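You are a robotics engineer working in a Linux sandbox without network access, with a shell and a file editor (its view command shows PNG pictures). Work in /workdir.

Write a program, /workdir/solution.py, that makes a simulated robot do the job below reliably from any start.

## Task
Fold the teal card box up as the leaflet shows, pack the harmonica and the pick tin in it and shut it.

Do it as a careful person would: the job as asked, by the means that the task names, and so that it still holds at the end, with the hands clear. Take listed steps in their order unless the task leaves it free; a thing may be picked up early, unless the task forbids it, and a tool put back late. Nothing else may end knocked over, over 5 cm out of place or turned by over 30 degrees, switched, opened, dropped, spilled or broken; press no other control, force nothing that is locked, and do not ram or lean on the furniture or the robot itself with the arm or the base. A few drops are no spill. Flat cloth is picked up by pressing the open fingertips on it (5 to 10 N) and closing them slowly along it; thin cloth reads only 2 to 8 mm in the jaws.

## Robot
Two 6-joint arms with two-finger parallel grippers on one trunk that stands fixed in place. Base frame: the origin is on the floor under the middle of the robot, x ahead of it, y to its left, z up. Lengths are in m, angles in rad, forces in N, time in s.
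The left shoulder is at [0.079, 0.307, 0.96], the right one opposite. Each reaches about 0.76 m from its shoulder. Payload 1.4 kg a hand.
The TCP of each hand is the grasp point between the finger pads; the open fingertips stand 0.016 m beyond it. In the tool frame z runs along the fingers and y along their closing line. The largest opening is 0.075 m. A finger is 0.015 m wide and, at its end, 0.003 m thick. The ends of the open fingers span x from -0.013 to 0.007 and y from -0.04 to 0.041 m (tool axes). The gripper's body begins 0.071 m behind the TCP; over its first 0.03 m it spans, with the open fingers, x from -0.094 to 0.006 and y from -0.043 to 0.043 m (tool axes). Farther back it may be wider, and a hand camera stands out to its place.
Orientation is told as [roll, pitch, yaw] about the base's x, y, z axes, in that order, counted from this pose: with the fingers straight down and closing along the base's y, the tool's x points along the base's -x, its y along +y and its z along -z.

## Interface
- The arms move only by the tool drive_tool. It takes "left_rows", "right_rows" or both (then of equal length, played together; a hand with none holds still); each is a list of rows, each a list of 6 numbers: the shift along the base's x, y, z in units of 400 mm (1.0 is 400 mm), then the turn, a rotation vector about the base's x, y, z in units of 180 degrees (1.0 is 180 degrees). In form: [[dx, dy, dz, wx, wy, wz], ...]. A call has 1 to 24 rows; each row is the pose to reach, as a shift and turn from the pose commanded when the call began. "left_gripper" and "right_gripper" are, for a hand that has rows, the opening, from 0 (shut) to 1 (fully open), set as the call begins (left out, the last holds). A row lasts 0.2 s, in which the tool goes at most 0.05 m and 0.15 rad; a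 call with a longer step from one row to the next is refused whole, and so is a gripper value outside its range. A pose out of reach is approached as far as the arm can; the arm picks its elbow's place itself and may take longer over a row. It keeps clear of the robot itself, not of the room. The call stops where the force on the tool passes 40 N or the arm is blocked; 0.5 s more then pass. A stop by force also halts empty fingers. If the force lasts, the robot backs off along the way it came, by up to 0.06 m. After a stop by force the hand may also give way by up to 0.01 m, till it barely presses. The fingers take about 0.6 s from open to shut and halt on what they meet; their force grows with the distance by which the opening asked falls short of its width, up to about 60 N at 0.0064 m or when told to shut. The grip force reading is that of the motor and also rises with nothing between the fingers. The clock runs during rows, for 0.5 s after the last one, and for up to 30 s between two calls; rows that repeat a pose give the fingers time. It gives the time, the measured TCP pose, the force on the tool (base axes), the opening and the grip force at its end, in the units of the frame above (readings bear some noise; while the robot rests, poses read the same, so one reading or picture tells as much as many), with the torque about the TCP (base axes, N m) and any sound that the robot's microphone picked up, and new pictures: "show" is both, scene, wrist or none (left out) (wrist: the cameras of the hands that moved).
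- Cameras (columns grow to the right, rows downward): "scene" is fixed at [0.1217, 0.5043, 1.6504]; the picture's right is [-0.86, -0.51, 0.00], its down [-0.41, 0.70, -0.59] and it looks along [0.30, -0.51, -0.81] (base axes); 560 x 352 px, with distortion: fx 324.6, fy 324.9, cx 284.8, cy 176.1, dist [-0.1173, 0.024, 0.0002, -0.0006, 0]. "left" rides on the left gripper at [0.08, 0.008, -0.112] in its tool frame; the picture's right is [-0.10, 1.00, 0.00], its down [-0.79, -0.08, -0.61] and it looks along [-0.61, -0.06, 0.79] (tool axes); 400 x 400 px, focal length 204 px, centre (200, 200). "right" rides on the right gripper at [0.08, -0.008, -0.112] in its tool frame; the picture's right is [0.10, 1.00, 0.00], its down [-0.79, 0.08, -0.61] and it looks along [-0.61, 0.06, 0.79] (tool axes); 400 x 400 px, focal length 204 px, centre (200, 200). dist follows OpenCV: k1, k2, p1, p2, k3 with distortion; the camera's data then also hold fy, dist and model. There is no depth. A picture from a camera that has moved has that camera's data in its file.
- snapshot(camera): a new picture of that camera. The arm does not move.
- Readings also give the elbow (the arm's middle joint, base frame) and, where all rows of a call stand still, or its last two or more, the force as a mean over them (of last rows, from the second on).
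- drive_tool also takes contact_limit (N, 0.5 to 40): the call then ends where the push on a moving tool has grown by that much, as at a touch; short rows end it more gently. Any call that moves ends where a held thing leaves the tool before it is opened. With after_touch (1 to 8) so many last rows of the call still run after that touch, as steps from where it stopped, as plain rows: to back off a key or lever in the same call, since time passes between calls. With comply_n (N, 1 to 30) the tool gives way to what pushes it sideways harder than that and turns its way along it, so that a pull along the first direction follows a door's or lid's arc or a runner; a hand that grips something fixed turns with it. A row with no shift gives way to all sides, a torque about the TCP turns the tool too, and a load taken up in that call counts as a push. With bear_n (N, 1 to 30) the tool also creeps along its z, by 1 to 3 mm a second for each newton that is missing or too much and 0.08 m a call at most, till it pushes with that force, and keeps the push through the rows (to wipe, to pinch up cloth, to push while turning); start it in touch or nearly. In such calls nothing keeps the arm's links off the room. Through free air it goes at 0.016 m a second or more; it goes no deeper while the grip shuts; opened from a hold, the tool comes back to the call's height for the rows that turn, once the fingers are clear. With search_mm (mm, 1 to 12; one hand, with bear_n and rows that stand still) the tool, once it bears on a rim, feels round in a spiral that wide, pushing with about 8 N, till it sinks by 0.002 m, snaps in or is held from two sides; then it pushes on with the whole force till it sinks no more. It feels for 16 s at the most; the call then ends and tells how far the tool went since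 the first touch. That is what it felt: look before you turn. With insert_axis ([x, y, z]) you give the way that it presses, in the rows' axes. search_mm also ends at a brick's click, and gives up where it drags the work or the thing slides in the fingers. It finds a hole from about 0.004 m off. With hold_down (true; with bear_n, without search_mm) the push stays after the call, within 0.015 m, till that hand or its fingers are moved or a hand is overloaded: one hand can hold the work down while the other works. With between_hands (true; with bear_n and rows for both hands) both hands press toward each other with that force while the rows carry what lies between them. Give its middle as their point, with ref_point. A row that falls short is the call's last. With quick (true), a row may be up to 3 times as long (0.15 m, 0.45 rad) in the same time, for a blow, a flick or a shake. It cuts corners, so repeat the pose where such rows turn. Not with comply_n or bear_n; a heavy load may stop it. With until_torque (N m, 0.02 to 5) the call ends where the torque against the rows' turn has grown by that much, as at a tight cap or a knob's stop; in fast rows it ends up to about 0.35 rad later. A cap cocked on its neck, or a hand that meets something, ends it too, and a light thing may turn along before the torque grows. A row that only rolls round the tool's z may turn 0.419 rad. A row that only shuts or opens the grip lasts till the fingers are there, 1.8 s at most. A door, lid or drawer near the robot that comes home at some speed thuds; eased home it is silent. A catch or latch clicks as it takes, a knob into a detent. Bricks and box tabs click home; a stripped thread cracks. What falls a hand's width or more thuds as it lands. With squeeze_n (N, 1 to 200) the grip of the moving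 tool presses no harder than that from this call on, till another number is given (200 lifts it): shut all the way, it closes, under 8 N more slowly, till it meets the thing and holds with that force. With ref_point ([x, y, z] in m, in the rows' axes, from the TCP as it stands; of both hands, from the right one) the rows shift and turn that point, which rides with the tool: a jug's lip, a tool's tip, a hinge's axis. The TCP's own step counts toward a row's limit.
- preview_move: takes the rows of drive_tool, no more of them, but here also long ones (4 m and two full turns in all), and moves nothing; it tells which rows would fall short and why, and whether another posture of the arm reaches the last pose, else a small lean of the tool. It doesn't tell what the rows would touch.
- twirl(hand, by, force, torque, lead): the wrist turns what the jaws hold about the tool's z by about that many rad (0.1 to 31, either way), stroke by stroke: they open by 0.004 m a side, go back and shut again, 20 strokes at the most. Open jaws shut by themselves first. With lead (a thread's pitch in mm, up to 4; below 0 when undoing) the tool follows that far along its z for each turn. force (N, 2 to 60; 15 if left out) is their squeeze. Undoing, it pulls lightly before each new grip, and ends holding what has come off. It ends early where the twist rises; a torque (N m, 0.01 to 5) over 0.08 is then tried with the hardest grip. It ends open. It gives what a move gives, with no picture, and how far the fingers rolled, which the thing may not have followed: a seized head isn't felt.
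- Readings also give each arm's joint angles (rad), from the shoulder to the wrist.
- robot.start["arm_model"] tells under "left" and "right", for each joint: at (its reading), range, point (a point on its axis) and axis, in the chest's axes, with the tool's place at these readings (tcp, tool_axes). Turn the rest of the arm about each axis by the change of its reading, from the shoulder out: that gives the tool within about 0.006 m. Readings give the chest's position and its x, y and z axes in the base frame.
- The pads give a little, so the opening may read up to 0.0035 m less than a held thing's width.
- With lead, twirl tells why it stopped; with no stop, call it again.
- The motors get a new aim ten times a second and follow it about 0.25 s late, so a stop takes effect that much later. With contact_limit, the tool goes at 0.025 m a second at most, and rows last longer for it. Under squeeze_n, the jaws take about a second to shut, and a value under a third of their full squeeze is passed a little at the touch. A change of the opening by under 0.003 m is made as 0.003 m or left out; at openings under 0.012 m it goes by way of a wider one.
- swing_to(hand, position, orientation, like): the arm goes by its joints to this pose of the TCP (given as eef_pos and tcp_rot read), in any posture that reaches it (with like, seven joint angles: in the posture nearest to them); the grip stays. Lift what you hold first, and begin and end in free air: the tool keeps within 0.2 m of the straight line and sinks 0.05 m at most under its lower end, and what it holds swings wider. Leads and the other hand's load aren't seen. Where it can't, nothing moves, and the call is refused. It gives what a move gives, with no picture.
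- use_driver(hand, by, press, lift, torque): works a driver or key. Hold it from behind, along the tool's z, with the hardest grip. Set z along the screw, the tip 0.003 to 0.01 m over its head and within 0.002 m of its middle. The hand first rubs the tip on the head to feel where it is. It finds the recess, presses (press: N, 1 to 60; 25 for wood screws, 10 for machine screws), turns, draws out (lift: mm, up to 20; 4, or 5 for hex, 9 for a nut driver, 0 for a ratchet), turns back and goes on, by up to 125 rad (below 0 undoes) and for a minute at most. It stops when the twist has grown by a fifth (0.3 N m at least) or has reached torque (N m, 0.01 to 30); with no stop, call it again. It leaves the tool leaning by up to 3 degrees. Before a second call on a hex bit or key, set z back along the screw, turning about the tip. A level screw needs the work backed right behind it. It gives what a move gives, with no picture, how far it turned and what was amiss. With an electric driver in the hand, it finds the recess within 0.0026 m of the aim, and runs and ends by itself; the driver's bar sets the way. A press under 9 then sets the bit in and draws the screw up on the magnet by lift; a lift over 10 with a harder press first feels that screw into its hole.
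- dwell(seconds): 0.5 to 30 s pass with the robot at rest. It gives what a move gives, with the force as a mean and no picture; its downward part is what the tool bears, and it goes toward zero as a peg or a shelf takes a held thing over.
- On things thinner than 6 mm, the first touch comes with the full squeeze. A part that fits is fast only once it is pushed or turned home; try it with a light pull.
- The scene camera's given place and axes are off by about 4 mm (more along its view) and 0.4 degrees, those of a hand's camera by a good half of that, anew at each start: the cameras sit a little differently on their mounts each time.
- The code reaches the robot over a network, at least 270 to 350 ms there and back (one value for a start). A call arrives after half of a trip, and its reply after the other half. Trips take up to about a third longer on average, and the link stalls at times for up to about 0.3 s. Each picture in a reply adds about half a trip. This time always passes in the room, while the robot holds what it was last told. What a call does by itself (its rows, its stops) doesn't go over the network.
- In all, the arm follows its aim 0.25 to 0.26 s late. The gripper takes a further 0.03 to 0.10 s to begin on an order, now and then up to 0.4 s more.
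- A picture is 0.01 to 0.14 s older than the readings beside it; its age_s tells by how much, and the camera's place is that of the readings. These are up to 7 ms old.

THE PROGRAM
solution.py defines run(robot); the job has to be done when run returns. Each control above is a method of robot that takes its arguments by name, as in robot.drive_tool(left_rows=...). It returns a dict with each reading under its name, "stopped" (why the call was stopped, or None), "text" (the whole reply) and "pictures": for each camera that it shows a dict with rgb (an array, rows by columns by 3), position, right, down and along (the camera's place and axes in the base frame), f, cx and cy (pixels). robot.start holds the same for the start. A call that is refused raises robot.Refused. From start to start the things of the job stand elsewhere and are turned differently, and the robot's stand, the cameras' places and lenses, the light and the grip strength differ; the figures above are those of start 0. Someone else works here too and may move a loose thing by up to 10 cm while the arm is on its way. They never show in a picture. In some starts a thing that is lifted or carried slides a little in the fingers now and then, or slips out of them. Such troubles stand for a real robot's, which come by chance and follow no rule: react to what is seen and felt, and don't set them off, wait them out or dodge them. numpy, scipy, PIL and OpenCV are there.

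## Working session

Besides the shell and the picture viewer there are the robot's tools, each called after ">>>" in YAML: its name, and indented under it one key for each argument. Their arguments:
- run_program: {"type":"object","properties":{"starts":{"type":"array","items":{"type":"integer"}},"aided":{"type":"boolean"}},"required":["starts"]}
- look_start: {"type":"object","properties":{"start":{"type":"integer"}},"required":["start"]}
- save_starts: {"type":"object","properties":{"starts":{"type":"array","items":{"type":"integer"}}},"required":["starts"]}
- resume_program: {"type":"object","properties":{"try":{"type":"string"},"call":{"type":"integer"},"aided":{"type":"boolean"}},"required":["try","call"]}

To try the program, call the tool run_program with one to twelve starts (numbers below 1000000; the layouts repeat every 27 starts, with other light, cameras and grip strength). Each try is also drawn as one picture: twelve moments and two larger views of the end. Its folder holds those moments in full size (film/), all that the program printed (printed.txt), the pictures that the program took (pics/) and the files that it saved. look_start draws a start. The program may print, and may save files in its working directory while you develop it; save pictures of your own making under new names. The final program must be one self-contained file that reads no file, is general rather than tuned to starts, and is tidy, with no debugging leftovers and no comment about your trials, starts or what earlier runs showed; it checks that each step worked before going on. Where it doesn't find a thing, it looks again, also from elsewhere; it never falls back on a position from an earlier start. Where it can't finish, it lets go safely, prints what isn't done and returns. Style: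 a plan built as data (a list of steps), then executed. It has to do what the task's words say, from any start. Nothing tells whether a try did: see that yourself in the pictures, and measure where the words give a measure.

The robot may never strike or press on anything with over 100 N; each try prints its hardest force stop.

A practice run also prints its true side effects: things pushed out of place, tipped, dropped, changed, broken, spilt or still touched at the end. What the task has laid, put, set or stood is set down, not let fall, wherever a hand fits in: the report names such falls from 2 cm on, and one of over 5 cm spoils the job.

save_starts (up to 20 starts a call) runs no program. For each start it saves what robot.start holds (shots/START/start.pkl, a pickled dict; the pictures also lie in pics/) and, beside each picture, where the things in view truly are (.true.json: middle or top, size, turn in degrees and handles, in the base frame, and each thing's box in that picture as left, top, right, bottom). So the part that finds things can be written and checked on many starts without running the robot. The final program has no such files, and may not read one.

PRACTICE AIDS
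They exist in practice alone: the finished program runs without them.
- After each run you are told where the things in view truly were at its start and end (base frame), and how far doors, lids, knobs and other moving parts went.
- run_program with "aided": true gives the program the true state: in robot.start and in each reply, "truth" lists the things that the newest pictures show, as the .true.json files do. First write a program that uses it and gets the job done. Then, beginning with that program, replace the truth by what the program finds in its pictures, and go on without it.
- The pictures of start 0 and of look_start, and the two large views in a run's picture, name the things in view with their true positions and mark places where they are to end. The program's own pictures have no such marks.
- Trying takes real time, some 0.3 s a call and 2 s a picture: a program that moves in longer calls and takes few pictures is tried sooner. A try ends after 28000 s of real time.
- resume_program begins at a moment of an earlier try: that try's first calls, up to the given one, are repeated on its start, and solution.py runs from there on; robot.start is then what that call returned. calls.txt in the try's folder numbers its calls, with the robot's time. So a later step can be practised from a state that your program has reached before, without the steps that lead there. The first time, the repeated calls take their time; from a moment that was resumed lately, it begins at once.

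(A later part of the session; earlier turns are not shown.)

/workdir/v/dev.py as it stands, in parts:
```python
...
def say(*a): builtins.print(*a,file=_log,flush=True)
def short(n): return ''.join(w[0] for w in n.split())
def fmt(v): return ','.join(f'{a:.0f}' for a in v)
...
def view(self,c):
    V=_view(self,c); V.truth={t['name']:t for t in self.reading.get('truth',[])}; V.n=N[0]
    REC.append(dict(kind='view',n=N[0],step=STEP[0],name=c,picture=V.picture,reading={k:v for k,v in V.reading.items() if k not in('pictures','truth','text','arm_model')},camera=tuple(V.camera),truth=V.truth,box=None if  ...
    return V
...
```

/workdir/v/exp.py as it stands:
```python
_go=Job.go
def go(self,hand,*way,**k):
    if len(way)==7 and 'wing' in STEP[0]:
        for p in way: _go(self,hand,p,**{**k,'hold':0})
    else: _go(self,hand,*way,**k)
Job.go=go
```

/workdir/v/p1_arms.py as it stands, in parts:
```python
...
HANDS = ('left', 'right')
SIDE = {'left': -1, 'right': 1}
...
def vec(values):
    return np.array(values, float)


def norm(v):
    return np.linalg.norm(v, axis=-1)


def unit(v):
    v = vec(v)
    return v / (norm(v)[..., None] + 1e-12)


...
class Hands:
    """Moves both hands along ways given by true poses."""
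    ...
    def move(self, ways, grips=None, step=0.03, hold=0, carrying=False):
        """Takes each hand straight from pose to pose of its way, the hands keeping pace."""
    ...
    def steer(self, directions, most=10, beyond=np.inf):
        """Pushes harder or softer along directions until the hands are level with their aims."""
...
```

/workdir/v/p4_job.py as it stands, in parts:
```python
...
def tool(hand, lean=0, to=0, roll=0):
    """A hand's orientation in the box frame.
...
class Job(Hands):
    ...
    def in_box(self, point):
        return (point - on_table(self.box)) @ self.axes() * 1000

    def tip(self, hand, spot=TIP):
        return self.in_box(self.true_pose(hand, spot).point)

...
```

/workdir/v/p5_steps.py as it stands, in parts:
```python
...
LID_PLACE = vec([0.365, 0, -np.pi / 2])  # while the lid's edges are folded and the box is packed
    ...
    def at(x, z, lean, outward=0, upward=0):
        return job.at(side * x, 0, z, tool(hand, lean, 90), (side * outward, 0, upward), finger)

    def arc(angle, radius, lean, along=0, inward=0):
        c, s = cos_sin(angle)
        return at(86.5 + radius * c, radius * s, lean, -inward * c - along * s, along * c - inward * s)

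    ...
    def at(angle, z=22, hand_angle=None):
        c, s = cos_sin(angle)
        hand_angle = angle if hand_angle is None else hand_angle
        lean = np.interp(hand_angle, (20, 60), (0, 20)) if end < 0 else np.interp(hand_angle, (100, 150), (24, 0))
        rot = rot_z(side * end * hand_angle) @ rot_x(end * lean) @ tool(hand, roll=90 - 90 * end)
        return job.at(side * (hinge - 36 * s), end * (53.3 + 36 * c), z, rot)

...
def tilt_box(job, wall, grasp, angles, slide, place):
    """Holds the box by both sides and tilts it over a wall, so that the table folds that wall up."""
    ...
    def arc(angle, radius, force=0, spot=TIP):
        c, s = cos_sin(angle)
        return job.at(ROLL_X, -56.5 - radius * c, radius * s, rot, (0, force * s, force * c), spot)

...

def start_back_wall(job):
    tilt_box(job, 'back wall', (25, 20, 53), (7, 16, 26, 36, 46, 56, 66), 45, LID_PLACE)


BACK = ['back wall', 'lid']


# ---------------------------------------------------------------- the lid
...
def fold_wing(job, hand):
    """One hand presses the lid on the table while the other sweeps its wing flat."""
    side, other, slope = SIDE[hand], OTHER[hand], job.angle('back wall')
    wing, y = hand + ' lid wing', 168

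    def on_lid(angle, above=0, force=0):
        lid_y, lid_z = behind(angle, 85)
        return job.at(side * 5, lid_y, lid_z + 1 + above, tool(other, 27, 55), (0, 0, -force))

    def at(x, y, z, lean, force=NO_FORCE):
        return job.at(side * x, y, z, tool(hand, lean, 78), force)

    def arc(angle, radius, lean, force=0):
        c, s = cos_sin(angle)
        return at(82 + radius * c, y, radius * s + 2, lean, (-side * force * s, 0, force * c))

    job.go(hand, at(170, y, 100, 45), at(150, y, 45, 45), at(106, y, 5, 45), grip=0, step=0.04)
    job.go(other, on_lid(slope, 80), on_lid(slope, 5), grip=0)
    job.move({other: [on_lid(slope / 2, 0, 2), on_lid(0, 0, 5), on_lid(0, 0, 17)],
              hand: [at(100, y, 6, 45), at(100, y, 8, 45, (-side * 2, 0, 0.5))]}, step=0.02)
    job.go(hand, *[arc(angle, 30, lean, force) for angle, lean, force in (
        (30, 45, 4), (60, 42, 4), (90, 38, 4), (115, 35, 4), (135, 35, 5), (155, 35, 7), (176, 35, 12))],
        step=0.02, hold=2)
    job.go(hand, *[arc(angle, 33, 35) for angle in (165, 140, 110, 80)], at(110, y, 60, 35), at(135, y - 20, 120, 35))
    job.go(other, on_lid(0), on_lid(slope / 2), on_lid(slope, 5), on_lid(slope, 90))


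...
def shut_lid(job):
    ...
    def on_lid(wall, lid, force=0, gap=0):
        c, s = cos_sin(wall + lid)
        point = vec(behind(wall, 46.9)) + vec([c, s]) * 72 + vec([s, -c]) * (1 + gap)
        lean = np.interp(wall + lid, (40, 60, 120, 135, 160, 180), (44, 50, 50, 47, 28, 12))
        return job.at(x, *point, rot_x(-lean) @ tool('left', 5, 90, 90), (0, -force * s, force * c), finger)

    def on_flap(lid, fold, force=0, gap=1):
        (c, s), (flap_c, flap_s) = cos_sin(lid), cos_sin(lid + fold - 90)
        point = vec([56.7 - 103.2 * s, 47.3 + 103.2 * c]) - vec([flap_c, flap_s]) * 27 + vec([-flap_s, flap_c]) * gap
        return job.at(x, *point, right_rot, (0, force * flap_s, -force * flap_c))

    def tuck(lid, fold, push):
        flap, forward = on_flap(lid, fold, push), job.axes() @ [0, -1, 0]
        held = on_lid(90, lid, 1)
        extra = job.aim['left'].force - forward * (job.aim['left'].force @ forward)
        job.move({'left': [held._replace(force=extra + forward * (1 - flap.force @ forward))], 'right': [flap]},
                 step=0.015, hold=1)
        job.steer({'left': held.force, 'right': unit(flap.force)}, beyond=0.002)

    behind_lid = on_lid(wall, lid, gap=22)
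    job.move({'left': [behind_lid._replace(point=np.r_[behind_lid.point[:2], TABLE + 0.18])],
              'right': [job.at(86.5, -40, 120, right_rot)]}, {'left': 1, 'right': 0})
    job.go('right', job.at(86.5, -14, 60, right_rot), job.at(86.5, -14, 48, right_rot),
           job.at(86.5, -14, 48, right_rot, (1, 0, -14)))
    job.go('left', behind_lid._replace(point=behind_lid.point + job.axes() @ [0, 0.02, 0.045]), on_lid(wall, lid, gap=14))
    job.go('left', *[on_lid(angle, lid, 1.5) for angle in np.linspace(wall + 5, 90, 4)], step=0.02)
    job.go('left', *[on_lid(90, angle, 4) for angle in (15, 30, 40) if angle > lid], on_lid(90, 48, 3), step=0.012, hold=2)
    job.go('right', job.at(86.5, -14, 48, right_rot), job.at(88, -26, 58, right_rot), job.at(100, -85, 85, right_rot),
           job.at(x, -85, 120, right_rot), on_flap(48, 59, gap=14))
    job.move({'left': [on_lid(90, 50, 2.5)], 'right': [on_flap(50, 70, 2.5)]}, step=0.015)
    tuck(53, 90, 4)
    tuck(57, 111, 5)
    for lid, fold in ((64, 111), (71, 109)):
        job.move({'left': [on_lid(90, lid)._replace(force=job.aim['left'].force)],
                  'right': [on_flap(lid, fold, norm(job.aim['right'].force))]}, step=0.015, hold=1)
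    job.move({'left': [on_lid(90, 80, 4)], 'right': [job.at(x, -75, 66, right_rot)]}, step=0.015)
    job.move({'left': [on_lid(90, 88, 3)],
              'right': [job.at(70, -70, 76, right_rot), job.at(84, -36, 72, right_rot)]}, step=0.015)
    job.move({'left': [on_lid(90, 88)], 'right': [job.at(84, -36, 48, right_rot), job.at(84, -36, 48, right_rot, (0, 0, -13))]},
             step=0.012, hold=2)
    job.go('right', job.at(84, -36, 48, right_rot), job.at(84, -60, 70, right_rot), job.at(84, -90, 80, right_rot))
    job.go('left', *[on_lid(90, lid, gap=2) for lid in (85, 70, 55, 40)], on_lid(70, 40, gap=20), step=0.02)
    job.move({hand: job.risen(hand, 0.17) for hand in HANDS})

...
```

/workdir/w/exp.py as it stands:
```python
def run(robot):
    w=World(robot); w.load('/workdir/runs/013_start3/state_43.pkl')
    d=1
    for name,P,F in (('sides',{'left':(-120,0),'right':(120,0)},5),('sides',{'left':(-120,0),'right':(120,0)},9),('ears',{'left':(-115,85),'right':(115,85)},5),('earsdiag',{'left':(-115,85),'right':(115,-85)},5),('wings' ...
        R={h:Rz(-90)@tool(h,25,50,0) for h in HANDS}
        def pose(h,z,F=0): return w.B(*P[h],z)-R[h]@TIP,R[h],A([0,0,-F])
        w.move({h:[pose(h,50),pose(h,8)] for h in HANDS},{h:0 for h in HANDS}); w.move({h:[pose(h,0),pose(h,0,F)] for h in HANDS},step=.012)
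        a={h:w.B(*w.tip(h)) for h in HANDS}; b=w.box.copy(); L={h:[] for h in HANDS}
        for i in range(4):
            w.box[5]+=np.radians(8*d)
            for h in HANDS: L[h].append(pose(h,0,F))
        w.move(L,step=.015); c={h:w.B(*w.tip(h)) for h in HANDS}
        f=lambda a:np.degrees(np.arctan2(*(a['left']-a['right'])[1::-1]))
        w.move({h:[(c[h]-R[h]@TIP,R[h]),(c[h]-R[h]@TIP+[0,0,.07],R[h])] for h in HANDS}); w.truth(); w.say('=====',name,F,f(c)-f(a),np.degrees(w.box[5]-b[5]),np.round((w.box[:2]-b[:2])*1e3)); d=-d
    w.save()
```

```bash
cd /workdir; rm v/exp.py; python3 - <<'E'
p='v/p5_steps.py'; s=open(p).read()
def rep(a,b):
    global s
    assert s.count(a)==1,(s.count(a),a); s=s.replace(a,b)
rep('''def start_back_wall(job):
    tilt_box(job, 'back wall', (25, 20, 53), (7, 16, 26, 36, 46, 56, 66), 45, LID_PLACE)
''','''def start_back_wall(job):
    """Folds the back wall up, and presses down the inner wall, which the tilt can lift a little."""
    tilt_box(job, 'back wall', (25, 20, 53), (7, 16, 26, 36, 46, 56, 66), 45, LID_PLACE)
    for way in (((75, 0), (56, 0), (49, 0)), ((48, 15),), ((48, 0), (75, 0))):
        job.move({hand: [job.at(SIDE[hand] * 56, -53, z, tool(hand, 25, 90), (0, 0, -force)) for z, force in way]
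                  for hand in HANDS}, dict.fromkeys(HANDS, 0), step=0.02, hold=1)
''')
rep('''    job.go(hand, *[arc(angle, 30, lean, force) for angle, lean, force in (
        (30, 45, 4), (60, 42, 4), (90, 38, 4), (115, 35, 4), (135, 35, 5), (155, 35, 7), (176, 35, 12))],
        step=0.02, hold=2)
''','''    job.go(hand, arc(35, 31, 45, 4), arc(60, 31, 42, 4.5), arc(90, 31, 38, 5), arc(112, 31, 35, 5), step=0.02, hold=1)
    job.steer({hand: unit(job.aim[hand].force)})
    job.go(hand, arc(135, 30, 35, 5), arc(155, 30, 35, 7), arc(176, 30, 35, 12), step=0.02, hold=2)
''')
a=s.index("    def tuck(lid, fold, push):"); b=s.index("    behind_lid = on_lid(wall")
s=s[:a]+'''    def tuck(lid, fold, push, steered):
        flap = on_flap(lid, fold, push)
        held = on_lid(90, lid)._replace(force=np.r_[-flap.force[:2], job.aim['left'].force[2]])
        job.move({'left': [held], 'right': [flap]}, step=0.015, hold=1)
        directions = {'left': vec([0, 0, -1]), 'right': unit(flap.force)}
        job.steer({hand: directions[hand] for hand in steered}, beyond=0.003)

'''+s[b:]
a=s.index("    tuck(53, 90, 4)"); b=s.index("    job.move({'left': [on_lid(90, 80, 4)]")
s=s[:a]+'''    tuck(53, 90, 4, HANDS)
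    tuck(57, 111, 5, HANDS)
    for lid in (64, 71):
        tuck(lid, 111, max(3, norm(job.aim['right'].force)), ['left'])
'''+s[b:]
open(p,'w').write(s)
E
v/mk "resume='auto',tries=2"
```

```text
(no output)
```

>>> resume_program:
  try: "078_start2"
  call: 290
  aided: true

```text
start 2: the program ran to its end; ended at 684 s after 27 calls; force stops 0; side effects: none; picture: runs/080_start2/film.png
truly, at the start (base frame, m): teal card box middle [0.443, -0.044, 0.751], turned -142.0 degrees; harmonica middle [0.459, 0.218, 0.76], turned 85.0 degrees; teal card box inside top [0.444, -0.046, 0.753], turned -142.0 degrees; pick tin middle [0.456, -0.331, 0.759], turned -96.0 degrees; teal card box right back ear middle [0.405, -0.175, 0.751], turned to 0.0 degrees (shut 90.0, open 0.0); teal card box right side middle [0.356, -0.112, 0.751], turned to -0.0 degrees (shut 90.0, open 0.0); teal card box right lid wing middle [0.461, -0.23, 0.751], turned to 0.0 degrees (shut 90.0, open 0.0); teal card box right front ear middle [0.305, -0.046, 0.751], turned to -0.0 degrees (shut 90.0, open 0.0); teal card box back wall middle [0.492, -0.108, 0.751], turned to -0.0 degrees (shut 90.0, open 0.0); teal card box lid middle [0.538, -0.167, 0.751], turned to -0.0 degrees (shut 90.0, open 0.0); teal card box front wall middle [0.394, 0.019, 0.751], turned to -0.0 degrees (shut 90.0, open 0.0); teal card box lid flap middle [0.581, -0.223, 0.751], turned to 0.0 degrees (shut 90.0, open 0.0); teal card box wall top middle [0.377, 0.04, 0.751], turned to -0.0 degrees (shut 90.0, open 0.0); teal card box inner wall middle [0.361, 0.061, 0.751], turned to -0.0 degrees (shut 90.0, open 0.0); teal card box left back ear middle [0.579, -0.04, 0.751], turned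 to 0.0 degrees (shut 90.0, open 0.0); teal card box left lid wing middle [0.618, -0.109, 0.751], turned to 0.0 degrees (shut 90.0, open 0.0)
truly, at the end (base frame, m): teal card box wall top middle [0.392, -0.071, 0.799], turned to 84.3 degrees (shut 90.0, open 0.0); teal card box front wall middle [0.392, -0.075, 0.775], turned to 89.4 degrees (shut 90.0, open 0.0); teal card box lid flap middle [0.392, -0.063, 0.778], turned to 86.4 degrees (shut 90.0, open 0.0); teal card box inner wall middle [0.392, -0.067, 0.776], turned to 94.8 degrees (shut 90.0, open 0.0); teal card box lid middle [0.392, -0.011, 0.798], turned to 93.3 degrees (shut 90.0, open 0.0); teal card box back wall middle [0.392, 0.04, 0.775], turned to 87.4 degrees (shut 90.0, open 0.0); teal card box right side middle [0.478, -0.018, 0.775], turned to 89.4 degrees (shut 90.0, open 0.0); teal card box left lid wing middle [0.311, -0.013, 0.781], turned to 92.9 degrees (shut 90.0, open 0.0); teal card box left side middle [0.305, -0.018, 0.775], turned to 89.4 degrees (shut 90.0, open 0.0); orange t-shirt middle [0.685, 0.319, 0.784], its own corners (two of the hem, then the upper outer ends) [[0.764, 0.323, 0.751], [0.694, 0.311, 0.751], [0.631, 0.414, 0.751], [0.738, 0.257, 0.751]], the middle of its top edge [0.604, 0.331, 0.76], 17% lying open; box leaflet middle [0.807, -0.211, 0.883], turned -97.0 degrees
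truly, parts that move: teal card box right back ear turns from 90 (shut) to 0 (open) degrees: 0 at the start, -22.3 to 149 on the way, 89.4 at the end; teal card box right side turns from 90 (shut) to 0 (open) degrees: -0 at the start, -0.1 to 144.2 on the way, 89.4 at the end; teal card box right lid wing turns from 90 (shut) to 0 (open) degrees: 0 at the start, 0 to 172 on the way, 93.1 at the end; teal card box right front ear turns from 90 (shut) to 0 (open) degrees: -0 at the start, -22.3 to 143.2 on the way, 89.6 at the end; teal card box back wall turns from 90 (shut) to 0 (open) degrees: -0 at the start, -0.2 to 90.5 on the way, 87.4 at the end; teal card box lid turns from 90 (shut) to 0 (open) degrees: -0 at the start, -1.1 to 93.3 on the way, 93.3 at the end; teal card box front wall turns from 90 (shut) to 0 (open) degrees: -0 at the start, -0 to 95.8 on the way, 89.4 at the end; teal card box lid flap turns from 90 (shut) to 0 (open) degrees: 0 at the start, 0 to 132.7 on the way, 86.4 at the end
ALL DONE
```

>>> resume_program:
  try: "078_start14"
  call: 188
  aided: true

```text
start 14: the program ran to its end; ended at 462 s after 35 calls; force stops 0; side effects: none; picture: runs/081_start14/film.png
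truly, at the start (base frame, m): teal card box middle [0.443, -0.025, 0.751], turned -62.0 degrees; harmonica middle [0.379, 0.299, 0.76], turned 38.0 degrees; teal card box inside top [0.444, -0.024, 0.753], turned -62.0 degrees; pick tin middle [0.388, -0.229, 0.759], turned -90.0 degrees; teal card box inner wall middle [0.325, -0.088, 0.751], turned to -0.0 degrees (shut 90.0, open 0.0); teal card box wall top middle [0.348, -0.075, 0.751], turned to -0.0 degrees (shut 90.0, open 0.0); teal card box left front ear middle [0.318, 0.034, 0.751], turned to -0.0 degrees (shut 90.0, open 0.0); teal card box left side middle [0.391, 0.072, 0.751], turned to -0.0 degrees (shut 90.0, open 0.0); teal card box front wall middle [0.372, -0.063, 0.751], turned to -0.0 degrees (shut 90.0, open 0.0); teal card box right front ear middle [0.421, -0.161, 0.751], turned to -0.0 degrees (shut 90.0, open 0.0); teal card box left back ear middle [0.462, 0.109, 0.751], turned to 0.0 degrees (shut 90.0, open 0.0); teal card box right side middle [0.494, -0.123, 0.751], turned to -0.0 degrees (shut 90.0, open 0.0); teal card box left lid wing middle [0.536, 0.136, 0.751], turned to 0.0 degrees (shut 90.0, open 0.0); teal card box back wall middle [0.514, 0.012, 0.751], turned to -0.0 degrees (shut 90.0, open 0.0); teal card box right back ear middle [0.565, -0.085, 0.751], turned to 0.0 degrees (shut 90.0, open 0.0); teal card box lid middle [0.58, 0.047, 0.751], turned to -0.0 degrees (shut 90.0, open 0.0)
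truly, at the end (base frame, m): teal card box middle [0.362, 0.0, 0.751], turned -89.0 degrees; harmonica middle [0.379, 0.299, 0.76], turned 38.0 degrees; teal card box inside top [0.364, 0.0, 0.753], turned -89.0 degrees; pick tin middle [0.398, -0.281, 0.759], turned -102.0 degrees; teal card box left lid wing middle [0.505, 0.096, 0.8], turned to 52.6 degrees (shut 90.0, open 0.0); teal card box right side middle [0.364, -0.086, 0.775], turned to 89.1 degrees (shut 90.0, open 0.0); teal card box left back ear middle [0.417, 0.062, 0.775], turned to 84.0 degrees (shut 90.0, open 0.0); teal card box left side middle [0.36, 0.087, 0.775], turned to 89.1 degrees (shut 90.0, open 0.0); teal card box wall top middle [0.309, -0.001, 0.799], turned to 88.8 degrees (shut 90.0, open 0.0); teal card box right back ear middle [0.419, -0.059, 0.775], turned to 85.4 degrees (shut 90.0, open 0.0); teal card box inner wall middle [0.313, -0.001, 0.776], turned to 90.3 degrees (shut 90.0, open 0.0); teal card box front wall middle [0.305, -0.001, 0.775], turned to 89.4 degrees (shut 90.0, open 0.0); teal card box lid middle [0.51, 0.004, 0.787], turned to 10.2 degrees (shut 90.0, open 0.0); teal card box back wall middle [0.442, 0.002, 0.758], turned to 15.9 degrees (shut 90.0, open 0.0); teal card box lid flap middle [0.574, 0.005, 0.818], turned to 0.1 degrees (shut 90.0, open 0.0); teal card box right lid wing middle [0.515, -0.095, 0.789], turned to 1.3 degrees (shut 90.0, open 0.0)
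truly, parts that move: teal card box inner wall turns from 90 (shut) to 0 (open) degrees: -0 at the start, -0 to 107.1 on the way, 90.3 at the end; teal card box wall top turns from 90 (shut) to 0 (open) degrees: -0 at the start, -0 to 97.8 on the way, 88.8 at the end; teal card box left front ear turns from 90 (shut) to 0 (open) degrees: -0 at the start, -27.1 to 149 on the way, 89.6 at the end; teal card box left side turns from 90 (shut) to 0 (open) degrees: -0 at the start, -0 to 145.9 on the way, 89.1 at the end; teal card box front wall turns from 90 (shut) to 0 (open) degrees: -0 at the start, -0 to 92.3 on the way, 89.4 at the end; teal card box right front ear turns from 90 (shut) to 0 (open) degrees: -0 at the start, -13.8 to 148.7 on the way, 89.6 at the end; teal card box left back ear turns from 90 (shut) to 0 (open) degrees: 0 at the start, -27 to 149.4 on the way, 84 at the end; teal card box right side turns from 90 (shut) to 0 (open) degrees: -0 at the start, -0.1 to 141.1 on the way, 89.1 at the end
FAILED fold the left wing
```

```bash
cd /workdir; v/L 081 . 150 | tail -n +9; v/L 080 'aim 50,-' 150
```

```text
#194 394s l -88,25,89 aim -88,25,90 f 0,0,0 w30.1 | r 88,23,87 aim 88,25,90 f 0,0,0 w30.1 | 
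#195 397s l -55,-51,52 aim -56,-53,49 f 0,0,0 w0.0 | r 55,-53,51 aim 56,-53,49 f 0,0,0 w0.0 | 
#196 399s l -58,-53,47 aim -56,-53,48 f 0,0,-15 w0.0 | r 56,-52,47 aim 56,-53,48 f 0,0,-15 w0.0 | 
#197 401s l -56,-56,73 aim -56,-53,75 f 0,0,0 w0.0 | r 57,-57,72 aim 56,-53,75 f 0,0,0 w0.0 | 
#198 405s l -89,61,182 aim -90,60,180 f 0,0,0 w0.0 | r 90,-2,177 aim 90,-0,180 f 0,0,0 w0.0 | 
   TRUE (366,3,-89.0) rs=89 ls=89 rfe=90 lfe=90 rbe=86 lbe=84 fw=89 wt=89 iw=90 l=13  
   err (0.9,-2.5,-0.2) lbe-4 [0.8s] share 0.98
== [200] fold the left wing (real 45s)
#201 410s l -108,168,9 aim -106,168,5 f 0,0,0 w0.0 | 
#202 413s r -3,135,40 aim -5,136,37 f 0,0,0 w0.0 | 
#203 416s l -103,171,3 aim -100,168,8 f 2,0,0 w0.0 | r 0,135,3 aim -5,142,1 f 0,0,-17 w0.0 | 
#204 418s l -51,163,36 aim -70,168,31 f 5,-0,-2 w0.0 | 
#205 421s l -56,155,-3 aim -52,168,4 f 1,0,-12 w0.0 | 
#206 424s l -134,147,117 aim -135,148,120 f 0,0,0 w0.0 | 
#207 426s r -3,133,113 aim -5,136,122 f 0,0,0 w0.0 | 
#208 430s l -89,61,178 aim -89,61,180 f 0,0,0 w0.0 | r 90,-2,177 aim 90,-1,180 f 0,0,0 w0.0 | 
   TRUE (363,0,-89.0) rs=89 ls=89 rfe=90 lfe=90 rbe=85 lbe=84 fw=89 wt=89 iw=90 bw=16 l=10 llw=53  
   err (-0.6,-2.2,-0.1) llw+10 [1.5s] share 0.98
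== [210] fold the left wing (real 76s)
#211 436s l -106,171,8 aim -106,168,5 f 0,0,0 w0.0 | 
#212 439s r -5,138,35 aim -5,138,32 f 0,0,0 w0.0 | 
#213 442s l -96,167,9 aim -100,168,8 f 2,-0,0 w0.0 | r 1,133,3 aim -5,142,1 f 0,0,-17 w0.0 | 
#214 445s l -52,160,34 aim -70,168,31 f 5,-0,-2 w0.0 | 
#215 447s l -57,153,-3 aim -52,168,4 f 1,0,-12 w0.0 | 
#216 450s l -134,147,117 aim -135,148,120 f 0,0,0 w0.0 | 
#217 452s r -4,134,111 aim -5,138,117 f 0,0,0 w0.0 | 
#218 456s l -89,61,179 aim -89,61,180 f 0,0,0 w0.0 | r 89,-0,177 aim 90,-1,180 f 0,0,0 w0.0 | 
   TRUE (362,0,-89.0) rs=89 ls=89 rfe=90 lfe=90 rbe=85 lbe=84 fw=89 wt=89 iw=90 bw=16 l=10 llw=53  
   err (0.3,-2.2,-0.1) llw+10 [1.3s] share 0.94
FAILED fold the left wing
PRINT FAILED fold the left wing
#221 459s l -89,61,179 aim -89,62,180 f 0,0,0 w0.0 | r 90,-1,177 aim 90,-1,180 f 0,0,0 w0.0 | 
#222 461s l -89,61,179 aim -89,62,180 f 0,0,0 w26.0 | r 91,-1,177 aim 90,-1,180 f 0,0,0 w26.0 | 
#223 462s l -89,61,179 aim -89,62,180 f 0,0,0 w26.0 | r 90,-1,177 aim 90,-1,180 f 0,0,0 w26.0 | 
real 113s
##### /workdir/runs/080_start2
#296 650s r 46,-52,117 aim 50,-50,122 f 0,0,0 w0.0 | 
#297 651s l 47,1,91 aim 50,2,94 f 0,-2,-2 w75.1 | r 48,-48,99 aim 50,-46,101 f -0,1,-2 w0.0 | 
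#298 653s l 47,-3,90 aim 50,-0,91 f 0,-3,-2 w75.1 | r 48,-42,87 aim 50,-43,88 f -0,3,-2 w0.0 | 
#299 654s l 47,-7,89 aim 50,-3,87 f 0,-5,-2 w74.7 | r 48,-34,78 aim 50,-36,77 f -0,5,-1 w0.0 | 
#300 656s l 47,-7,89 aim 50,-3,87 f 0,-5,-2 w74.7 | 
#301 657s l 47,-7,88 aim 50,-3,87 f 0,-5,-2 w74.7 | 
#302 658s l 47,-7,88 aim 50,-3,87 f 0,-5,-3 w74.7 | 
#303 660s l 47,-12,81 aim 50,-8,79 f -0,-5,-3 w74.7 | r 48,-33,68 aim 50,-39,66 f 0,5,-0 w0.0 | 
#304 661s l 47,-12,81 aim 50,-8,79 f -0,-5,-3 w74.7 | 
#305 662s l 47,-12,81 aim 50,-8,79 f -0,-5,-3 w74.7 | 
#306 664s l 47,-12,81 aim 50,-8,79 f -0,-5,-4 w74.7 | 
#307 665s l 47,-12,81 aim 50,-8,79 f -0,-5,-4 w74.7 | 
#308 666s l 47,-17,72 aim 50,-11,71 f -0,-5,-4 w74.7 | r 48,-34,57 aim 50,-41,54 f 0,5,0 w0.0 | 
#309 668s l 48,-15,57 aim 50,-14,60 f 0,-1,-4 w75.1 | r 47,-76,59 aim 50,-75,66 f 0,0,0 w0.0 | 
#310 670s l 48,-16,49 aim 50,-15,50 f -0,-0,-3 w75.1 | r 83,-36,73 aim 84,-36,72 f 0,0,0 w0.0 | 
#311 672s l 49,-17,52 aim 50,-15,50 f 0,0,0 w75.1 | r 82,-39,44 aim 84,-36,48 f 0,0,-13 w0.0 | 
```

```bash
cd /workdir; python3 - <<'E'
p='v/p5_steps.py'; s=open(p).read()
a=s.index("    job.go(hand, arc(35, 31, 45, 4)"); b=s.index("    job.go(hand, *[arc(angle, 33, 35)")
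s=s[:a]+'''    job.go(hand, arc(35, 28, 45, 3.5), arc(65, 26, 42, 4), arc(102, 25, 37, 4), step=0.02, hold=1)
    job.steer({hand: unit(job.aim[hand].force)})
    force = max(5, norm(job.aim[hand].force))
    job.go(hand, arc(130, 26, 35, force), arc(155, 28, 35, force + 2), arc(176, 29, 35, 12), step=0.02, hold=2)
'''+s[b:]
open(p,'w').write(s)
E
v/mk "resume='auto',tries=2,stop='flap'"
```

```text
(no output)
```

>>> resume_program:
  try: "081_start14"
  call: 200
  aided: true

```text
start 14: the program ran to its end; ended at 490 s after 38 calls; force stops 2, the hardest at 40 N; side effects: none; picture: runs/082_start14/film.png
truly, at the start (base frame, m): teal card box middle [0.443, -0.025, 0.751], turned -62.0 degrees; harmonica middle [0.379, 0.299, 0.76], turned 38.0 degrees; teal card box inside top [0.444, -0.024, 0.753], turned -62.0 degrees; pick tin middle [0.388, -0.229, 0.759], turned -90.0 degrees; teal card box inner wall middle [0.325, -0.088, 0.751], turned to -0.0 degrees (shut 90.0, open 0.0); teal card box wall top middle [0.348, -0.075, 0.751], turned to -0.0 degrees (shut 90.0, open 0.0); teal card box left front ear middle [0.318, 0.034, 0.751], turned to -0.0 degrees (shut 90.0, open 0.0); teal card box left side middle [0.391, 0.072, 0.751], turned to -0.0 degrees (shut 90.0, open 0.0); teal card box front wall middle [0.372, -0.063, 0.751], turned to -0.0 degrees (shut 90.0, open 0.0); teal card box right front ear middle [0.421, -0.161, 0.751], turned to -0.0 degrees (shut 90.0, open 0.0); teal card box left back ear middle [0.462, 0.109, 0.751], turned to 0.0 degrees (shut 90.0, open 0.0); teal card box right side middle [0.494, -0.123, 0.751], turned to -0.0 degrees (shut 90.0, open 0.0); teal card box left lid wing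 middle [0.536, 0.136, 0.751], turned to 0.0 degrees (shut 90.0, open 0.0); teal card box back wall middle [0.514, 0.012, 0.751], turned to -0.0 degrees (shut 90.0, open 0.0); teal card box right back ear middle [0.565, -0.085, 0.751], turned to 0.0 degrees (shut 90.0, open 0.0); teal card box lid middle [0.58, 0.047, 0.751], turned to -0.0 degrees (shut 90.0, open 0.0)
truly, at the end (base frame, m): teal card box middle [0.361, 0.01, 0.751], turned -75.0 degrees; harmonica middle [0.379, 0.299, 0.76], turned 38.0 degrees; teal card box inside top [0.363, 0.01, 0.753], turned -75.0 degrees; pick tin middle [0.398, -0.281, 0.759], turned -102.0 degrees; teal card box left lid wing middle [0.477, 0.124, 0.807], turned to 93.3 degrees (shut 90.0, open 0.0); teal card box left back ear middle [0.4, 0.083, 0.775], turned to 83.8 degrees (shut 90.0, open 0.0); teal card box right side middle [0.383, -0.074, 0.775], turned to 89.1 degrees (shut 90.0, open 0.0); teal card box right front ear middle [0.324, -0.059, 0.775], turned to 89.6 degrees (shut 90.0, open 0.0); teal card box wall top middle [0.309, -0.004, 0.799], turned to 88.8 degrees (shut 90.0, open 0.0); teal card box lid middle [0.503, 0.047, 0.791], turned to 11.0 degrees (shut 90.0, open 0.0); teal card box left side middle [0.339, 0.094, 0.775], turned to 89.1 degrees (shut 90.0, open 0.0); teal card box lid flap middle [0.563, 0.062, 0.825], turned to 0.5 degrees (shut 90.0, open 0.0); teal card box right back ear middle [0.43, -0.035, 0.775], turned to 85.2 degrees (shut 90.0, open 0.0); teal card box back wall middle [0.438, 0.03, 0.759], turned to 17.9 degrees (shut 90.0, open 0.0); teal card box inner wall middle [0.313, -0.003, 0.776], turned to 90.3 degrees (shut 90.0, open 0.0); teal card box front wall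 middle [0.306, -0.004, 0.775], turned to 89.4 degrees (shut 90.0, open 0.0)
truly, parts that move: teal card box inner wall turns from 90 (shut) to 0 (open) degrees: -0 at the start, -0 to 101.2 on the way, 90.3 at the end; teal card box wall top turns from 90 (shut) to 0 (open) degrees: -0 at the start, -0 to 90.5 on the way, 88.8 at the end; teal card box left front ear turns from 90 (shut) to 0 (open) degrees: -0 at the start, -0 to -0 on the way, -0 at the end; teal card box left side turns from 90 (shut) to 0 (open) degrees: -0 at the start, -0 to 89.3 on the way, 89.1 at the end; teal card box front wall turns from 90 (shut) to 0 (open) degrees: -0 at the start, -0 to 89.7 on the way, 89.4 at the end; teal card box right front ear turns from 90 (shut) to 0 (open) degrees: -0 at the start, -0 to 89.6 on the way, 89.6 at the end; teal card box left back ear turns from 90 (shut) to 0 (open) degrees: 0 at the start, 0 to 84.1 on the way, 83.8 at the end; teal card box right side turns from 90 (shut) to 0 (open) degrees: -0 at the start, -0 to 89.3 on the way, 89.1 at the end
fold the right wing: stopped in row 2 (left hand): the force on the tool passed its limit at 40 N (the readings are from after the stop); the commanded pose is now the measured one
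FAILED fold the right wing
```

>>> resume_program:
  try: "078_start21"
  call: 232
  aided: true

```text
start 21: the program ran to its end; ended at 536 s after 24 calls; force stops 0; side effects: none; picture: runs/083_start21/film.png
truly, at the start (base frame, m): teal card box middle [0.447, 0.012, 0.751], turned 129.0 degrees; harmonica middle [0.423, 0.273, 0.76], turned 93.0 degrees; teal card box inside top [0.445, 0.011, 0.753], turned 129.0 degrees; pick tin middle [0.436, -0.249, 0.759], turned -126.0 degrees; teal card box left lid wing middle [0.386, -0.164, 0.751], turned to 0.0 degrees (shut 90.0, open 0.0); teal card box lid flap middle [0.271, -0.13, 0.751], turned to 0.0 degrees (shut 90.0, open 0.0); teal card box lid middle [0.326, -0.086, 0.751], turned to -0.0 degrees (shut 90.0, open 0.0); teal card box left back ear middle [0.454, -0.124, 0.751], turned to 0.0 degrees (shut 90.0, open 0.0); teal card box right back ear middle [0.316, 0.047, 0.751], turned to 0.0 degrees (shut 90.0, open 0.0); teal card box right side middle [0.377, 0.097, 0.751], turned to -0.0 degrees (shut 90.0, open 0.0); teal card box back wall middle [0.384, -0.039, 0.751], turned to -0.0 degrees (shut 90.0, open 0.0); teal card box right lid wing middle [0.262, -0.011, 0.751], turned to 0.0 degrees (shut 90.0, open 0.0); teal card box right front ear middle [0.442, 0.149, 0.751], turned to -0.0 degrees (shut 90.0, open 0.0); teal card box left side middle [0.516, -0.074, 0.751], turned to -0.0 degrees (shut 90.0, open 0.0); teal card box front wall middle [0.509, 0.062, 0.751], turned to -0.0 degrees (shut 90.0, open 0.0); teal card box wall top middle [0.53, 0.079, 0.751], turned to -0.0 degrees (shut 90.0, open 0.0)
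truly, at the end (base frame, m): teal card box middle [0.362, -0.003, 0.751], turned -89.0 degrees; harmonica middle [0.405, 0.282, 0.76], turned -180.0 degrees; teal card box inside top [0.363, -0.003, 0.753], turned -89.0 degrees; pick tin middle [0.436, -0.249, 0.759], turned -126.0 degrees; teal card box left lid wing middle [0.503, 0.08, 0.807], turned to 93.9 degrees (shut 90.0, open 0.0); teal card box right side middle [0.363, -0.09, 0.775], turned to 89.2 degrees (shut 90.0, open 0.0); teal card box left back ear middle [0.417, 0.058, 0.775], turned to 83.7 degrees (shut 90.0, open 0.0); teal card box right back ear middle [0.418, -0.063, 0.775], turned to 85.0 degrees (shut 90.0, open 0.0); teal card box left side middle [0.36, 0.084, 0.775], turned to 89.6 degrees (shut 90.0, open 0.0); teal card box wall top middle [0.308, -0.004, 0.799], turned to 89.4 degrees (shut 90.0, open 0.0); teal card box right lid wing middle [0.506, -0.082, 0.807], turned to 93.0 degrees (shut 90.0, open 0.0); teal card box lid middle [0.509, -0.001, 0.791], turned to 0.0 degrees (shut 90.0, open 0.0); teal card box inner wall middle [0.312, -0.004, 0.775], turned to 89.8 degrees (shut 90.0, open 0.0); teal card box front wall middle [0.305, -0.004, 0.775], turned to 89.4 degrees (shut 90.0, open 0.0); teal card box back wall middle [0.44, -0.002, 0.761], turned to 23.3 degrees (shut 90.0, open 0.0); teal card box lid flap middle [0.574, 0.0, 0.819], turned to 0.7 degrees (shut 90.0, open 0.0)
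truly, parts that move: teal card box left lid wing turns from 90 (shut) to 0 (open) degrees: 0 at the start, 0 to 172 on the way, 93.9 at the end; teal card box lid flap turns from 90 (shut) to 0 (open) degrees: 0 at the start, 0 to 0.8 on the way, 0.7 at the end; teal card box lid turns from 90 (shut) to 0 (open) degrees: -0 at the start, -0.2 to 0.9 on the way, 0 at the end; teal card box left back ear turns from 90 (shut) to 0 (open) degrees: 0 at the start, -73.3 to 149.1 on the way, 83.7 at the end; teal card box right back ear turns from 90 (shut) to 0 (open) degrees: 0 at the start, -19.8 to 151.2 on the way, 85 at the end; teal card box right side turns from 90 (shut) to 0 (open) degrees: -0 at the start, -0.1 to 143.3 on the way, 89.2 at the end; teal card box back wall turns from 90 (shut) to 0 (open) degrees: -0 at the start, -0.8 to 57.5 on the way, 23.3 at the end; teal card box right lid wing turns from 90 (shut) to 0 (open) degrees: 0 at the start, -0.1 to 172 on the way, 93 at the end
```

```bash
cd /workdir; for r in 082 083; do v/L $r 'TRUE|==|168,(8|26|4) |PRINT' 150; done
```

```text
##### /workdir/runs/082_start14
== [200] fold the left wing (real 0s)
#203 415s l -102,173,6 aim -100,168,8 f 2,0,0 w0.0 | r 3,137,3 aim -5,142,1 f 0,0,-17 w0.0 | 
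#204 417s l -84,171,21 aim -77,168,26 f 4,0,-1 w0.0 | 
#205 418s l -78,170,23 aim -77,168,26 f 5,-0,-1 w0.0 | 
#206 421s l -61,168,0 aim -53,168,4 f 1,0,-12 w0.0 | 
   TRUE (362,0,-89.0) rs=89 ls=89 rbe=85 lbe=84 fw=89 wt=89 iw=90 bw=16 l=10 llw=93  
== [211] fold the right wing (real 28s)
#214 442s l -3,133,-2 aim 5,142,1 f 0,0,-17 w0.0 | r 103,167,4 aim 100,168,8 f -2,0,0 w0.0 | 
#215 444s r 82,167,23 aim 77,168,26 f -4,0,-1 w0.0 | 
#216 445s r 81,166,23 aim 77,168,26 f -5,0,-1 w0.0 | 
#217 446s r 77,166,23 aim 77,168,26 f -6,0,-1 w0.0 | 
#218 449s r 77,164,1 aim 53,168,4 f -1,-0,-12 w0.0 | 
   TRUE (361,1,-89.0) rs=89 ls=89 rbe=85 lbe=84 fw=89 wt=89 iw=90 bw=16 l=10 rlw=41 llw=93  
== [223] fold the right wing (real 55s)
#226 469s l -1,132,-2 aim 5,142,1 f 0,0,-17 w0.0 | r 93,165,11 aim 100,168,8 f -2,0,0 w0.0 | 
#227 471s r 77,164,27 aim 77,168,26 f -4,0,-1 w0.0 | 
#228 473s r 78,167,8 aim 53,168,4 f -1,0,-12 w0.0 |  stopped in row 5 (right hand): the force on the tool passed its limit at 40 N (the readings are f
#229 474s l 2,140,5 aim 5,142,1 f 0,0,-17 w0.0 | r 78,167,6 aim 53,168,4 f -1,0,-12 w0.0 |  stopped in row 2 (left hand): the force on the tool passed
PRINT fold the right wing: stopped in row 2 (left hand): the force on the tool passed its limit at 40 N (the readings are from after the stop); the co
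   TRUE (361,10,-75.0) rs=89 ls=89 rfe=90 rbe=85 lbe=84 fw=89 wt=89 iw=90 bw=18 l=11 rlw=47 llw=93  
PRINT FAILED fold the right wing
##### /workdir/runs/083_start21
== [232] fold the left wing (real 0s)
#235 491s l -102,169,7 aim -100,168,8 f 2,-0,0 w0.0 | r 2,126,-6 aim -5,142,1 f 0,0,-17 w0.0 | 
#236 493s l -86,168,23 aim -77,168,26 f 4,-0,-1 w0.0 | 
#237 494s l -82,168,22 aim -77,168,26 f 6,-0,-1 w0.0 | 
#238 496s l -81,168,22 aim -77,168,26 f 6,-0,-1 w0.0 | 
#239 497s l -78,168,23 aim -77,168,26 f 7,-0,-1 w0.0 | 
#240 499s l -63,168,7 aim -53,168,4 f 1,0,-12 w0.0 | 
   TRUE (369,-7,-90.0) rs=89 ls=90 rfe=90 lfe=90 rbe=85 lbe=84 fw=89 wt=89 iw=90 bw=23 llw=94  
== [245] fold the right wing (real 43s)
#248 520s l 0,138,5 aim 5,142,1 f 0,0,-17 w0.0 | r 102,168,1 aim 100,168,8 f -2,0,0 w0.0 | 
#249 522s r 83,167,19 aim 77,168,26 f -4,-0,-1 w0.0 | 
#250 523s r 77,167,20 aim 77,168,26 f -5,0,-1 w0.0 | 
#251 526s r 60,164,-3 aim 53,168,4 f -1,0,-12 w0.0 | 
   TRUE (362,-3,-89.0) rs=89 ls=90 rfe=90 rbe=85 lbe=84 fw=89 wt=89 iw=90 bw=23 rlw=93 llw=94  
```

```bash
cd /workdir; cat > v/exp.py <<'E'
_drive2=Hands.drive
def drive2(self,rows,grips):
    r=_drive2(self,rows,grips)
    if 'wing' in STEP[0] and any(abs(self.tip(h)[2])<60 for h in HANDS):
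        T={}
        for c in ('scene','right','left'): T.update(self.view(c).truth)
        say('      spy',N[0],*[f"{short(n[14:]) or 'box'} {fmt(self.in_box(vec(t['centre'])))} {t.get('now','')} y{t.get('yaw','')} t{t.get('tilt','')} |" for n,t in T.items() if n in('teal card box','teal card box lid','teal card box back wall','teal card box right lid wing','teal card box lid flap','teal card box left lid wing')],self.reading['left_wrist_force'])
    return r
Hands.drive=drive2
E
v/mk "resume='auto',tries=1,stop='flap'"
```

```text
(no output)
```

>>> resume_program:
  try: "082_start14"
  call: 211
  aided: true

```text
start 14: the program ran to its end; ended at 475 s after 39 calls; force stops 0; side effects: none; picture: runs/084_start14/film.png
truly, at the start (base frame, m): teal card box middle [0.443, -0.025, 0.751], turned -62.0 degrees; harmonica middle [0.379, 0.299, 0.76], turned 38.0 degrees; teal card box inside top [0.444, -0.024, 0.753], turned -62.0 degrees; pick tin middle [0.388, -0.229, 0.759], turned -90.0 degrees; teal card box inner wall middle [0.325, -0.088, 0.751], turned to -0.0 degrees (shut 90.0, open 0.0); teal card box wall top middle [0.348, -0.075, 0.751], turned to -0.0 degrees (shut 90.0, open 0.0); teal card box left front ear middle [0.318, 0.034, 0.751], turned to -0.0 degrees (shut 90.0, open 0.0); teal card box left side middle [0.391, 0.072, 0.751], turned to -0.0 degrees (shut 90.0, open 0.0); teal card box front wall middle [0.372, -0.063, 0.751], turned to -0.0 degrees (shut 90.0, open 0.0); teal card box right front ear middle [0.421, -0.161, 0.751], turned to -0.0 degrees (shut 90.0, open 0.0); teal card box left back ear middle [0.462, 0.109, 0.751], turned to 0.0 degrees (shut 90.0, open 0.0); teal card box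 right side middle [0.494, -0.123, 0.751], turned to -0.0 degrees (shut 90.0, open 0.0); teal card box left lid wing middle [0.536, 0.136, 0.751], turned to 0.0 degrees (shut 90.0, open 0.0); teal card box back wall middle [0.514, 0.012, 0.751], turned to -0.0 degrees (shut 90.0, open 0.0); teal card box right back ear middle [0.565, -0.085, 0.751], turned to 0.0 degrees (shut 90.0, open 0.0); teal card box lid middle [0.58, 0.047, 0.751], turned to -0.0 degrees (shut 90.0, open 0.0)
truly, at the end (base frame, m): teal card box middle [0.362, 0.001, 0.751], turned -89.0 degrees; harmonica middle [0.379, 0.299, 0.76], turned 38.0 degrees; teal card box inside top [0.364, 0.001, 0.753], turned -89.0 degrees; pick tin middle [0.398, -0.281, 0.759], turned -102.0 degrees; teal card box left lid wing middle [0.503, 0.086, 0.804], turned to 93.4 degrees (shut 90.0, open 0.0); teal card box right side middle [0.364, -0.086, 0.775], turned to 89.1 degrees (shut 90.0, open 0.0); teal card box left back ear middle [0.417, 0.063, 0.775], turned to 84.0 degrees (shut 90.0, open 0.0); teal card box left side middle [0.36, 0.088, 0.775], turned to 89.1 degrees (shut 90.0, open 0.0); teal card box wall top middle [0.309, 0.0, 0.799], turned to 88.8 degrees (shut 90.0, open 0.0); teal card box right back ear middle [0.419, -0.058, 0.775], turned to 85.4 degrees (shut 90.0, open 0.0); teal card box inner wall middle [0.313, 0.0, 0.776], turned to 90.3 degrees (shut 90.0, open 0.0); teal card box lid middle [0.51, 0.005, 0.788], turned to 10.3 degrees (shut 90.0, open 0.0); teal card box front wall middle [0.306, 0.0, 0.775], turned to 89.4 degrees (shut 90.0, open 0.0); teal card box back wall middle [0.442, 0.003, 0.758], turned to 16.2 degrees (shut 90.0, open 0.0); teal card box right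 lid wing middle [0.509, -0.089, 0.8], turned to 45.9 degrees (shut 90.0, open 0.0); teal card box lid flap middle [0.573, 0.006, 0.819], turned to 0.1 degrees (shut 90.0, open 0.0)
truly, parts that move: teal card box inner wall turns from 90 (shut) to 0 (open) degrees: -0 at the start, -0 to 90.3 on the way, 90.3 at the end; teal card box wall top turns from 90 (shut) to 0 (open) degrees: -0 at the start, -0 to 88.9 on the way, 88.8 at the end; teal card box left front ear turns from 90 (shut) to 0 (open) degrees: -0 at the start, -0 to -0 on the way, -0 at the end; teal card box left side turns from 90 (shut) to 0 (open) degrees: -0 at the start, -0 to 89.2 on the way, 89.1 at the end; teal card box front wall turns from 90 (shut) to 0 (open) degrees: -0 at the start, -0 to 89.4 on the way, 89.4 at the end; teal card box right front ear turns from 90 (shut) to 0 (open) degrees: -0 at the start, -0 to -0 on the way, -0 at the end; teal card box left back ear turns from 90 (shut) to 0 (open) degrees: 0 at the start, 0 to 84.1 on the way, 84 at the end; teal card box right side turns from 90 (shut) to 0 (open) degrees: -0 at the start, -0 to 89.2 on the way, 89.1 at the end
FAILED fold the right wing
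```

```bash
cd /workdir; v/L 084 . 250; ls runs/084*/pics | tr '\n' ' '
```

```text
##### /workdir/runs/084_start14
resume /workdir/runs/082_start14/state_211.pkl
== [211] fold the right wing (real 0s)
#212 435s r 109,168,9 aim 106,168,5 f 0,0,0 w0.0 | 
      spy 215 box -1,-0,1  y-89.0 t0 | rlw 96,151,39 1.3 y t | l -3,148,38 10.2 y t | lf -4,211,69 0.1 y t | bw -2,80,8 16.2 y t | llw -84,142,54 93.4 y t | [0.6, -0.9, 0.0]
#216 440s l 5,138,32 aim 5,138,30 f 0,0,0 w0.0 | 
      spy 219 box -1,-0,3  y-89.0 t1 | l -3,149,36 10.2 y t | rlw 96,152,37 1.3 y t | bw -2,80,8 16.2 y t | lf -4,213,66 0.1 y t | llw -84,143,52 93.4 y t | [-8.2, 4.8, 1.6]
#220 444s l -2,133,-3 aim 5,142,1 f 0,0,-17 w0.0 | r 104,168,5 aim 100,168,8 f -2,0,0 w0.0 | 
      spy 223 box -3,5,34  y-88.0 t26 | rlw 93,158,7 20.3 y t | l -5,154,1 9.7 y t | bw -4,80,5 16.2 y t | llw -86,156,18 93.4 y t | lf -4,225,2 0.1 y t | [-1.9, 1.4, 18.1]
#224 447s r 82,167,23 aim 77,168,26 f -4,0,-1 w0.0 | 
      spy 227 box -3,5,34  y-88.0 t26 | rlw 83,157,17 68.7 y t | l -5,154,1 9.7 y t | bw -4,80,5 16.2 y t | llw -86,156,18 93.4 y t | lf -4,225,2 0.1 y t | [-2.4, 0.4, 18.6]
#228 450s r 81,167,23 aim 77,168,26 f -5,0,-1 w0.0 | 
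      spy 231 box -3,5,34  y-88.0 t26 | rlw 83,157,17 71.6 y t | l -5,154,1 9.7 y t | bw -4,80,5 16.2 y t | llw -86,156,18 93.4 y t | lf -5,225,2 0.1 y t | [-1.6, 0.6, 18.6]
#232 453s r 77,166,23 aim 77,168,26 f -6,0,-1 w0.0 | 
      spy 235 box -3,5,34  y-88.0 t26 | rlw 80,157,18 81.5 y t | l -5,154,1 9.7 y t | bw -4,80,5 16.2 y t | llw -86,156,18 93.4 y t | lf -5,225,2 0.1 y t | [-1.8, 1.1, 18.4]
#236 457s r 77,165,1 aim 53,168,4 f -1,-0,-12 w0.0 | 
      spy 239 box -3,5,34  y-88.0 t26 | rlw 82,157,17 71.8 y t | l -5,154,1 9.7 y t | bw -4,80,5 16.2 y t | llw -86,156,18 93.4 y t | lf -5,225,2 0.1 y t | [-0.3, 0.4, 18.2]
#240 461s r 135,147,116 aim 135,148,120 f 0,0,0 w0.0 | 
      spy 243 box -3,5,34  y-88.0 t26 | l -5,154,1 9.7 y t | bw -4,80,5 16.2 y t | llw -86,156,18 93.4 y t | lf -5,225,2 0.1 y t | rlw 89,157,14 45.9 y t | [-0.6, 1.2, 18.1]
#244 466s l 4,137,109 aim 5,138,115 f 0,0,0 w0.0 | 
#245 469s l -88,63,178 aim -89,62,180 f 0,0,0 w0.0 | r 90,-4,178 aim 90,-2,180 f 0,0,0 w0.0 | 
   TRUE (362,1,-89.0) rs=89 ls=89 rbe=85 lbe=84 fw=89 wt=89 iw=90 bw=16 l=10 rlw=46 llw=93  
   err (0.8,-1.5,0.0) lf+5 rlw+13 [1.1s] share 0.96
FAILED fold the right wing
PRINT FAILED fold the right wing
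#248 472s l -87,62,178 aim -88,61,180 f 0,0,0 w0.0 | r 91,-4,178 aim 91,-2,180 f 0,0,0 w0.0 | 
#249 474s l -87,62,178 aim -88,61,180 f 0,0,0 w26.0 | r 92,-4,178 aim 91,-2,180 f 0,0,0 w26.0 | 
#250 475s l -87,62,178 aim -88,61,180 f 0,0,0 w26.0 | r 92,-4,178 aim 91,-2,180 f 0,0,0 w26.0 | 
real 71s
255_right.json 255_right.png 257_scene.json 257_scene.png 258_right.json 258_right.png 259_left.json 259_left.png 261_scene.json 261_scene.png 262_right.json 262_right.png 263_left.json 263_left.png 265_scene.json 265_scene.png 266_right.json 266_right.png 267_left.json 267_left.png 269_scene.json 269_scene.png 270_right.json 270_right.png 271_left.json 271_left.png 273_scene.json 273_scene.png 274_right.json 274_right.png 275_left.json 275_left.png 277_scene.json 277_scene.png 278_right.json 278_right.png 279_left.json 279_left.png 281_scene.json 281_scene.png 282_right.json 282_right.png 283_left.json 283_left.png 285_scene.json 285_scene.png 286_right.json 286_right.png 287_left.json 287_left.png 290_left.json 290_left.png 291_right.json 291_right.png 
```

```bash
cd /workdir; rm v/exp.py; python3 - <<'E'
p='v/p5_steps.py'; s=open(p).read()
a=s.index("    job.go(hand, arc(35, 28, 45, 3.5)"); b=s.index("    job.go(hand, *[arc(angle, 33, 35)")
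s=s[:a]+'''    job.go(hand, arc(35, 28, 45, 3.5), arc(65, 26, 42, 4), arc(95, 24, 37, 4.5), at(66, y, 23, 35, (-side * 5, 0, -1.5)),
           step=0.02, hold=1)
    job.steer({hand: unit(job.aim[hand].force)})
    job.go(hand, arc(152, 28, 35, 8), arc(176, 29, 35, 12), step=0.02, hold=2)
'''+s[b:]
open(p,'w').write(s)
E
v/mk "resume='auto',tries=2,stop='flap'"
```

```text
(no output)
```

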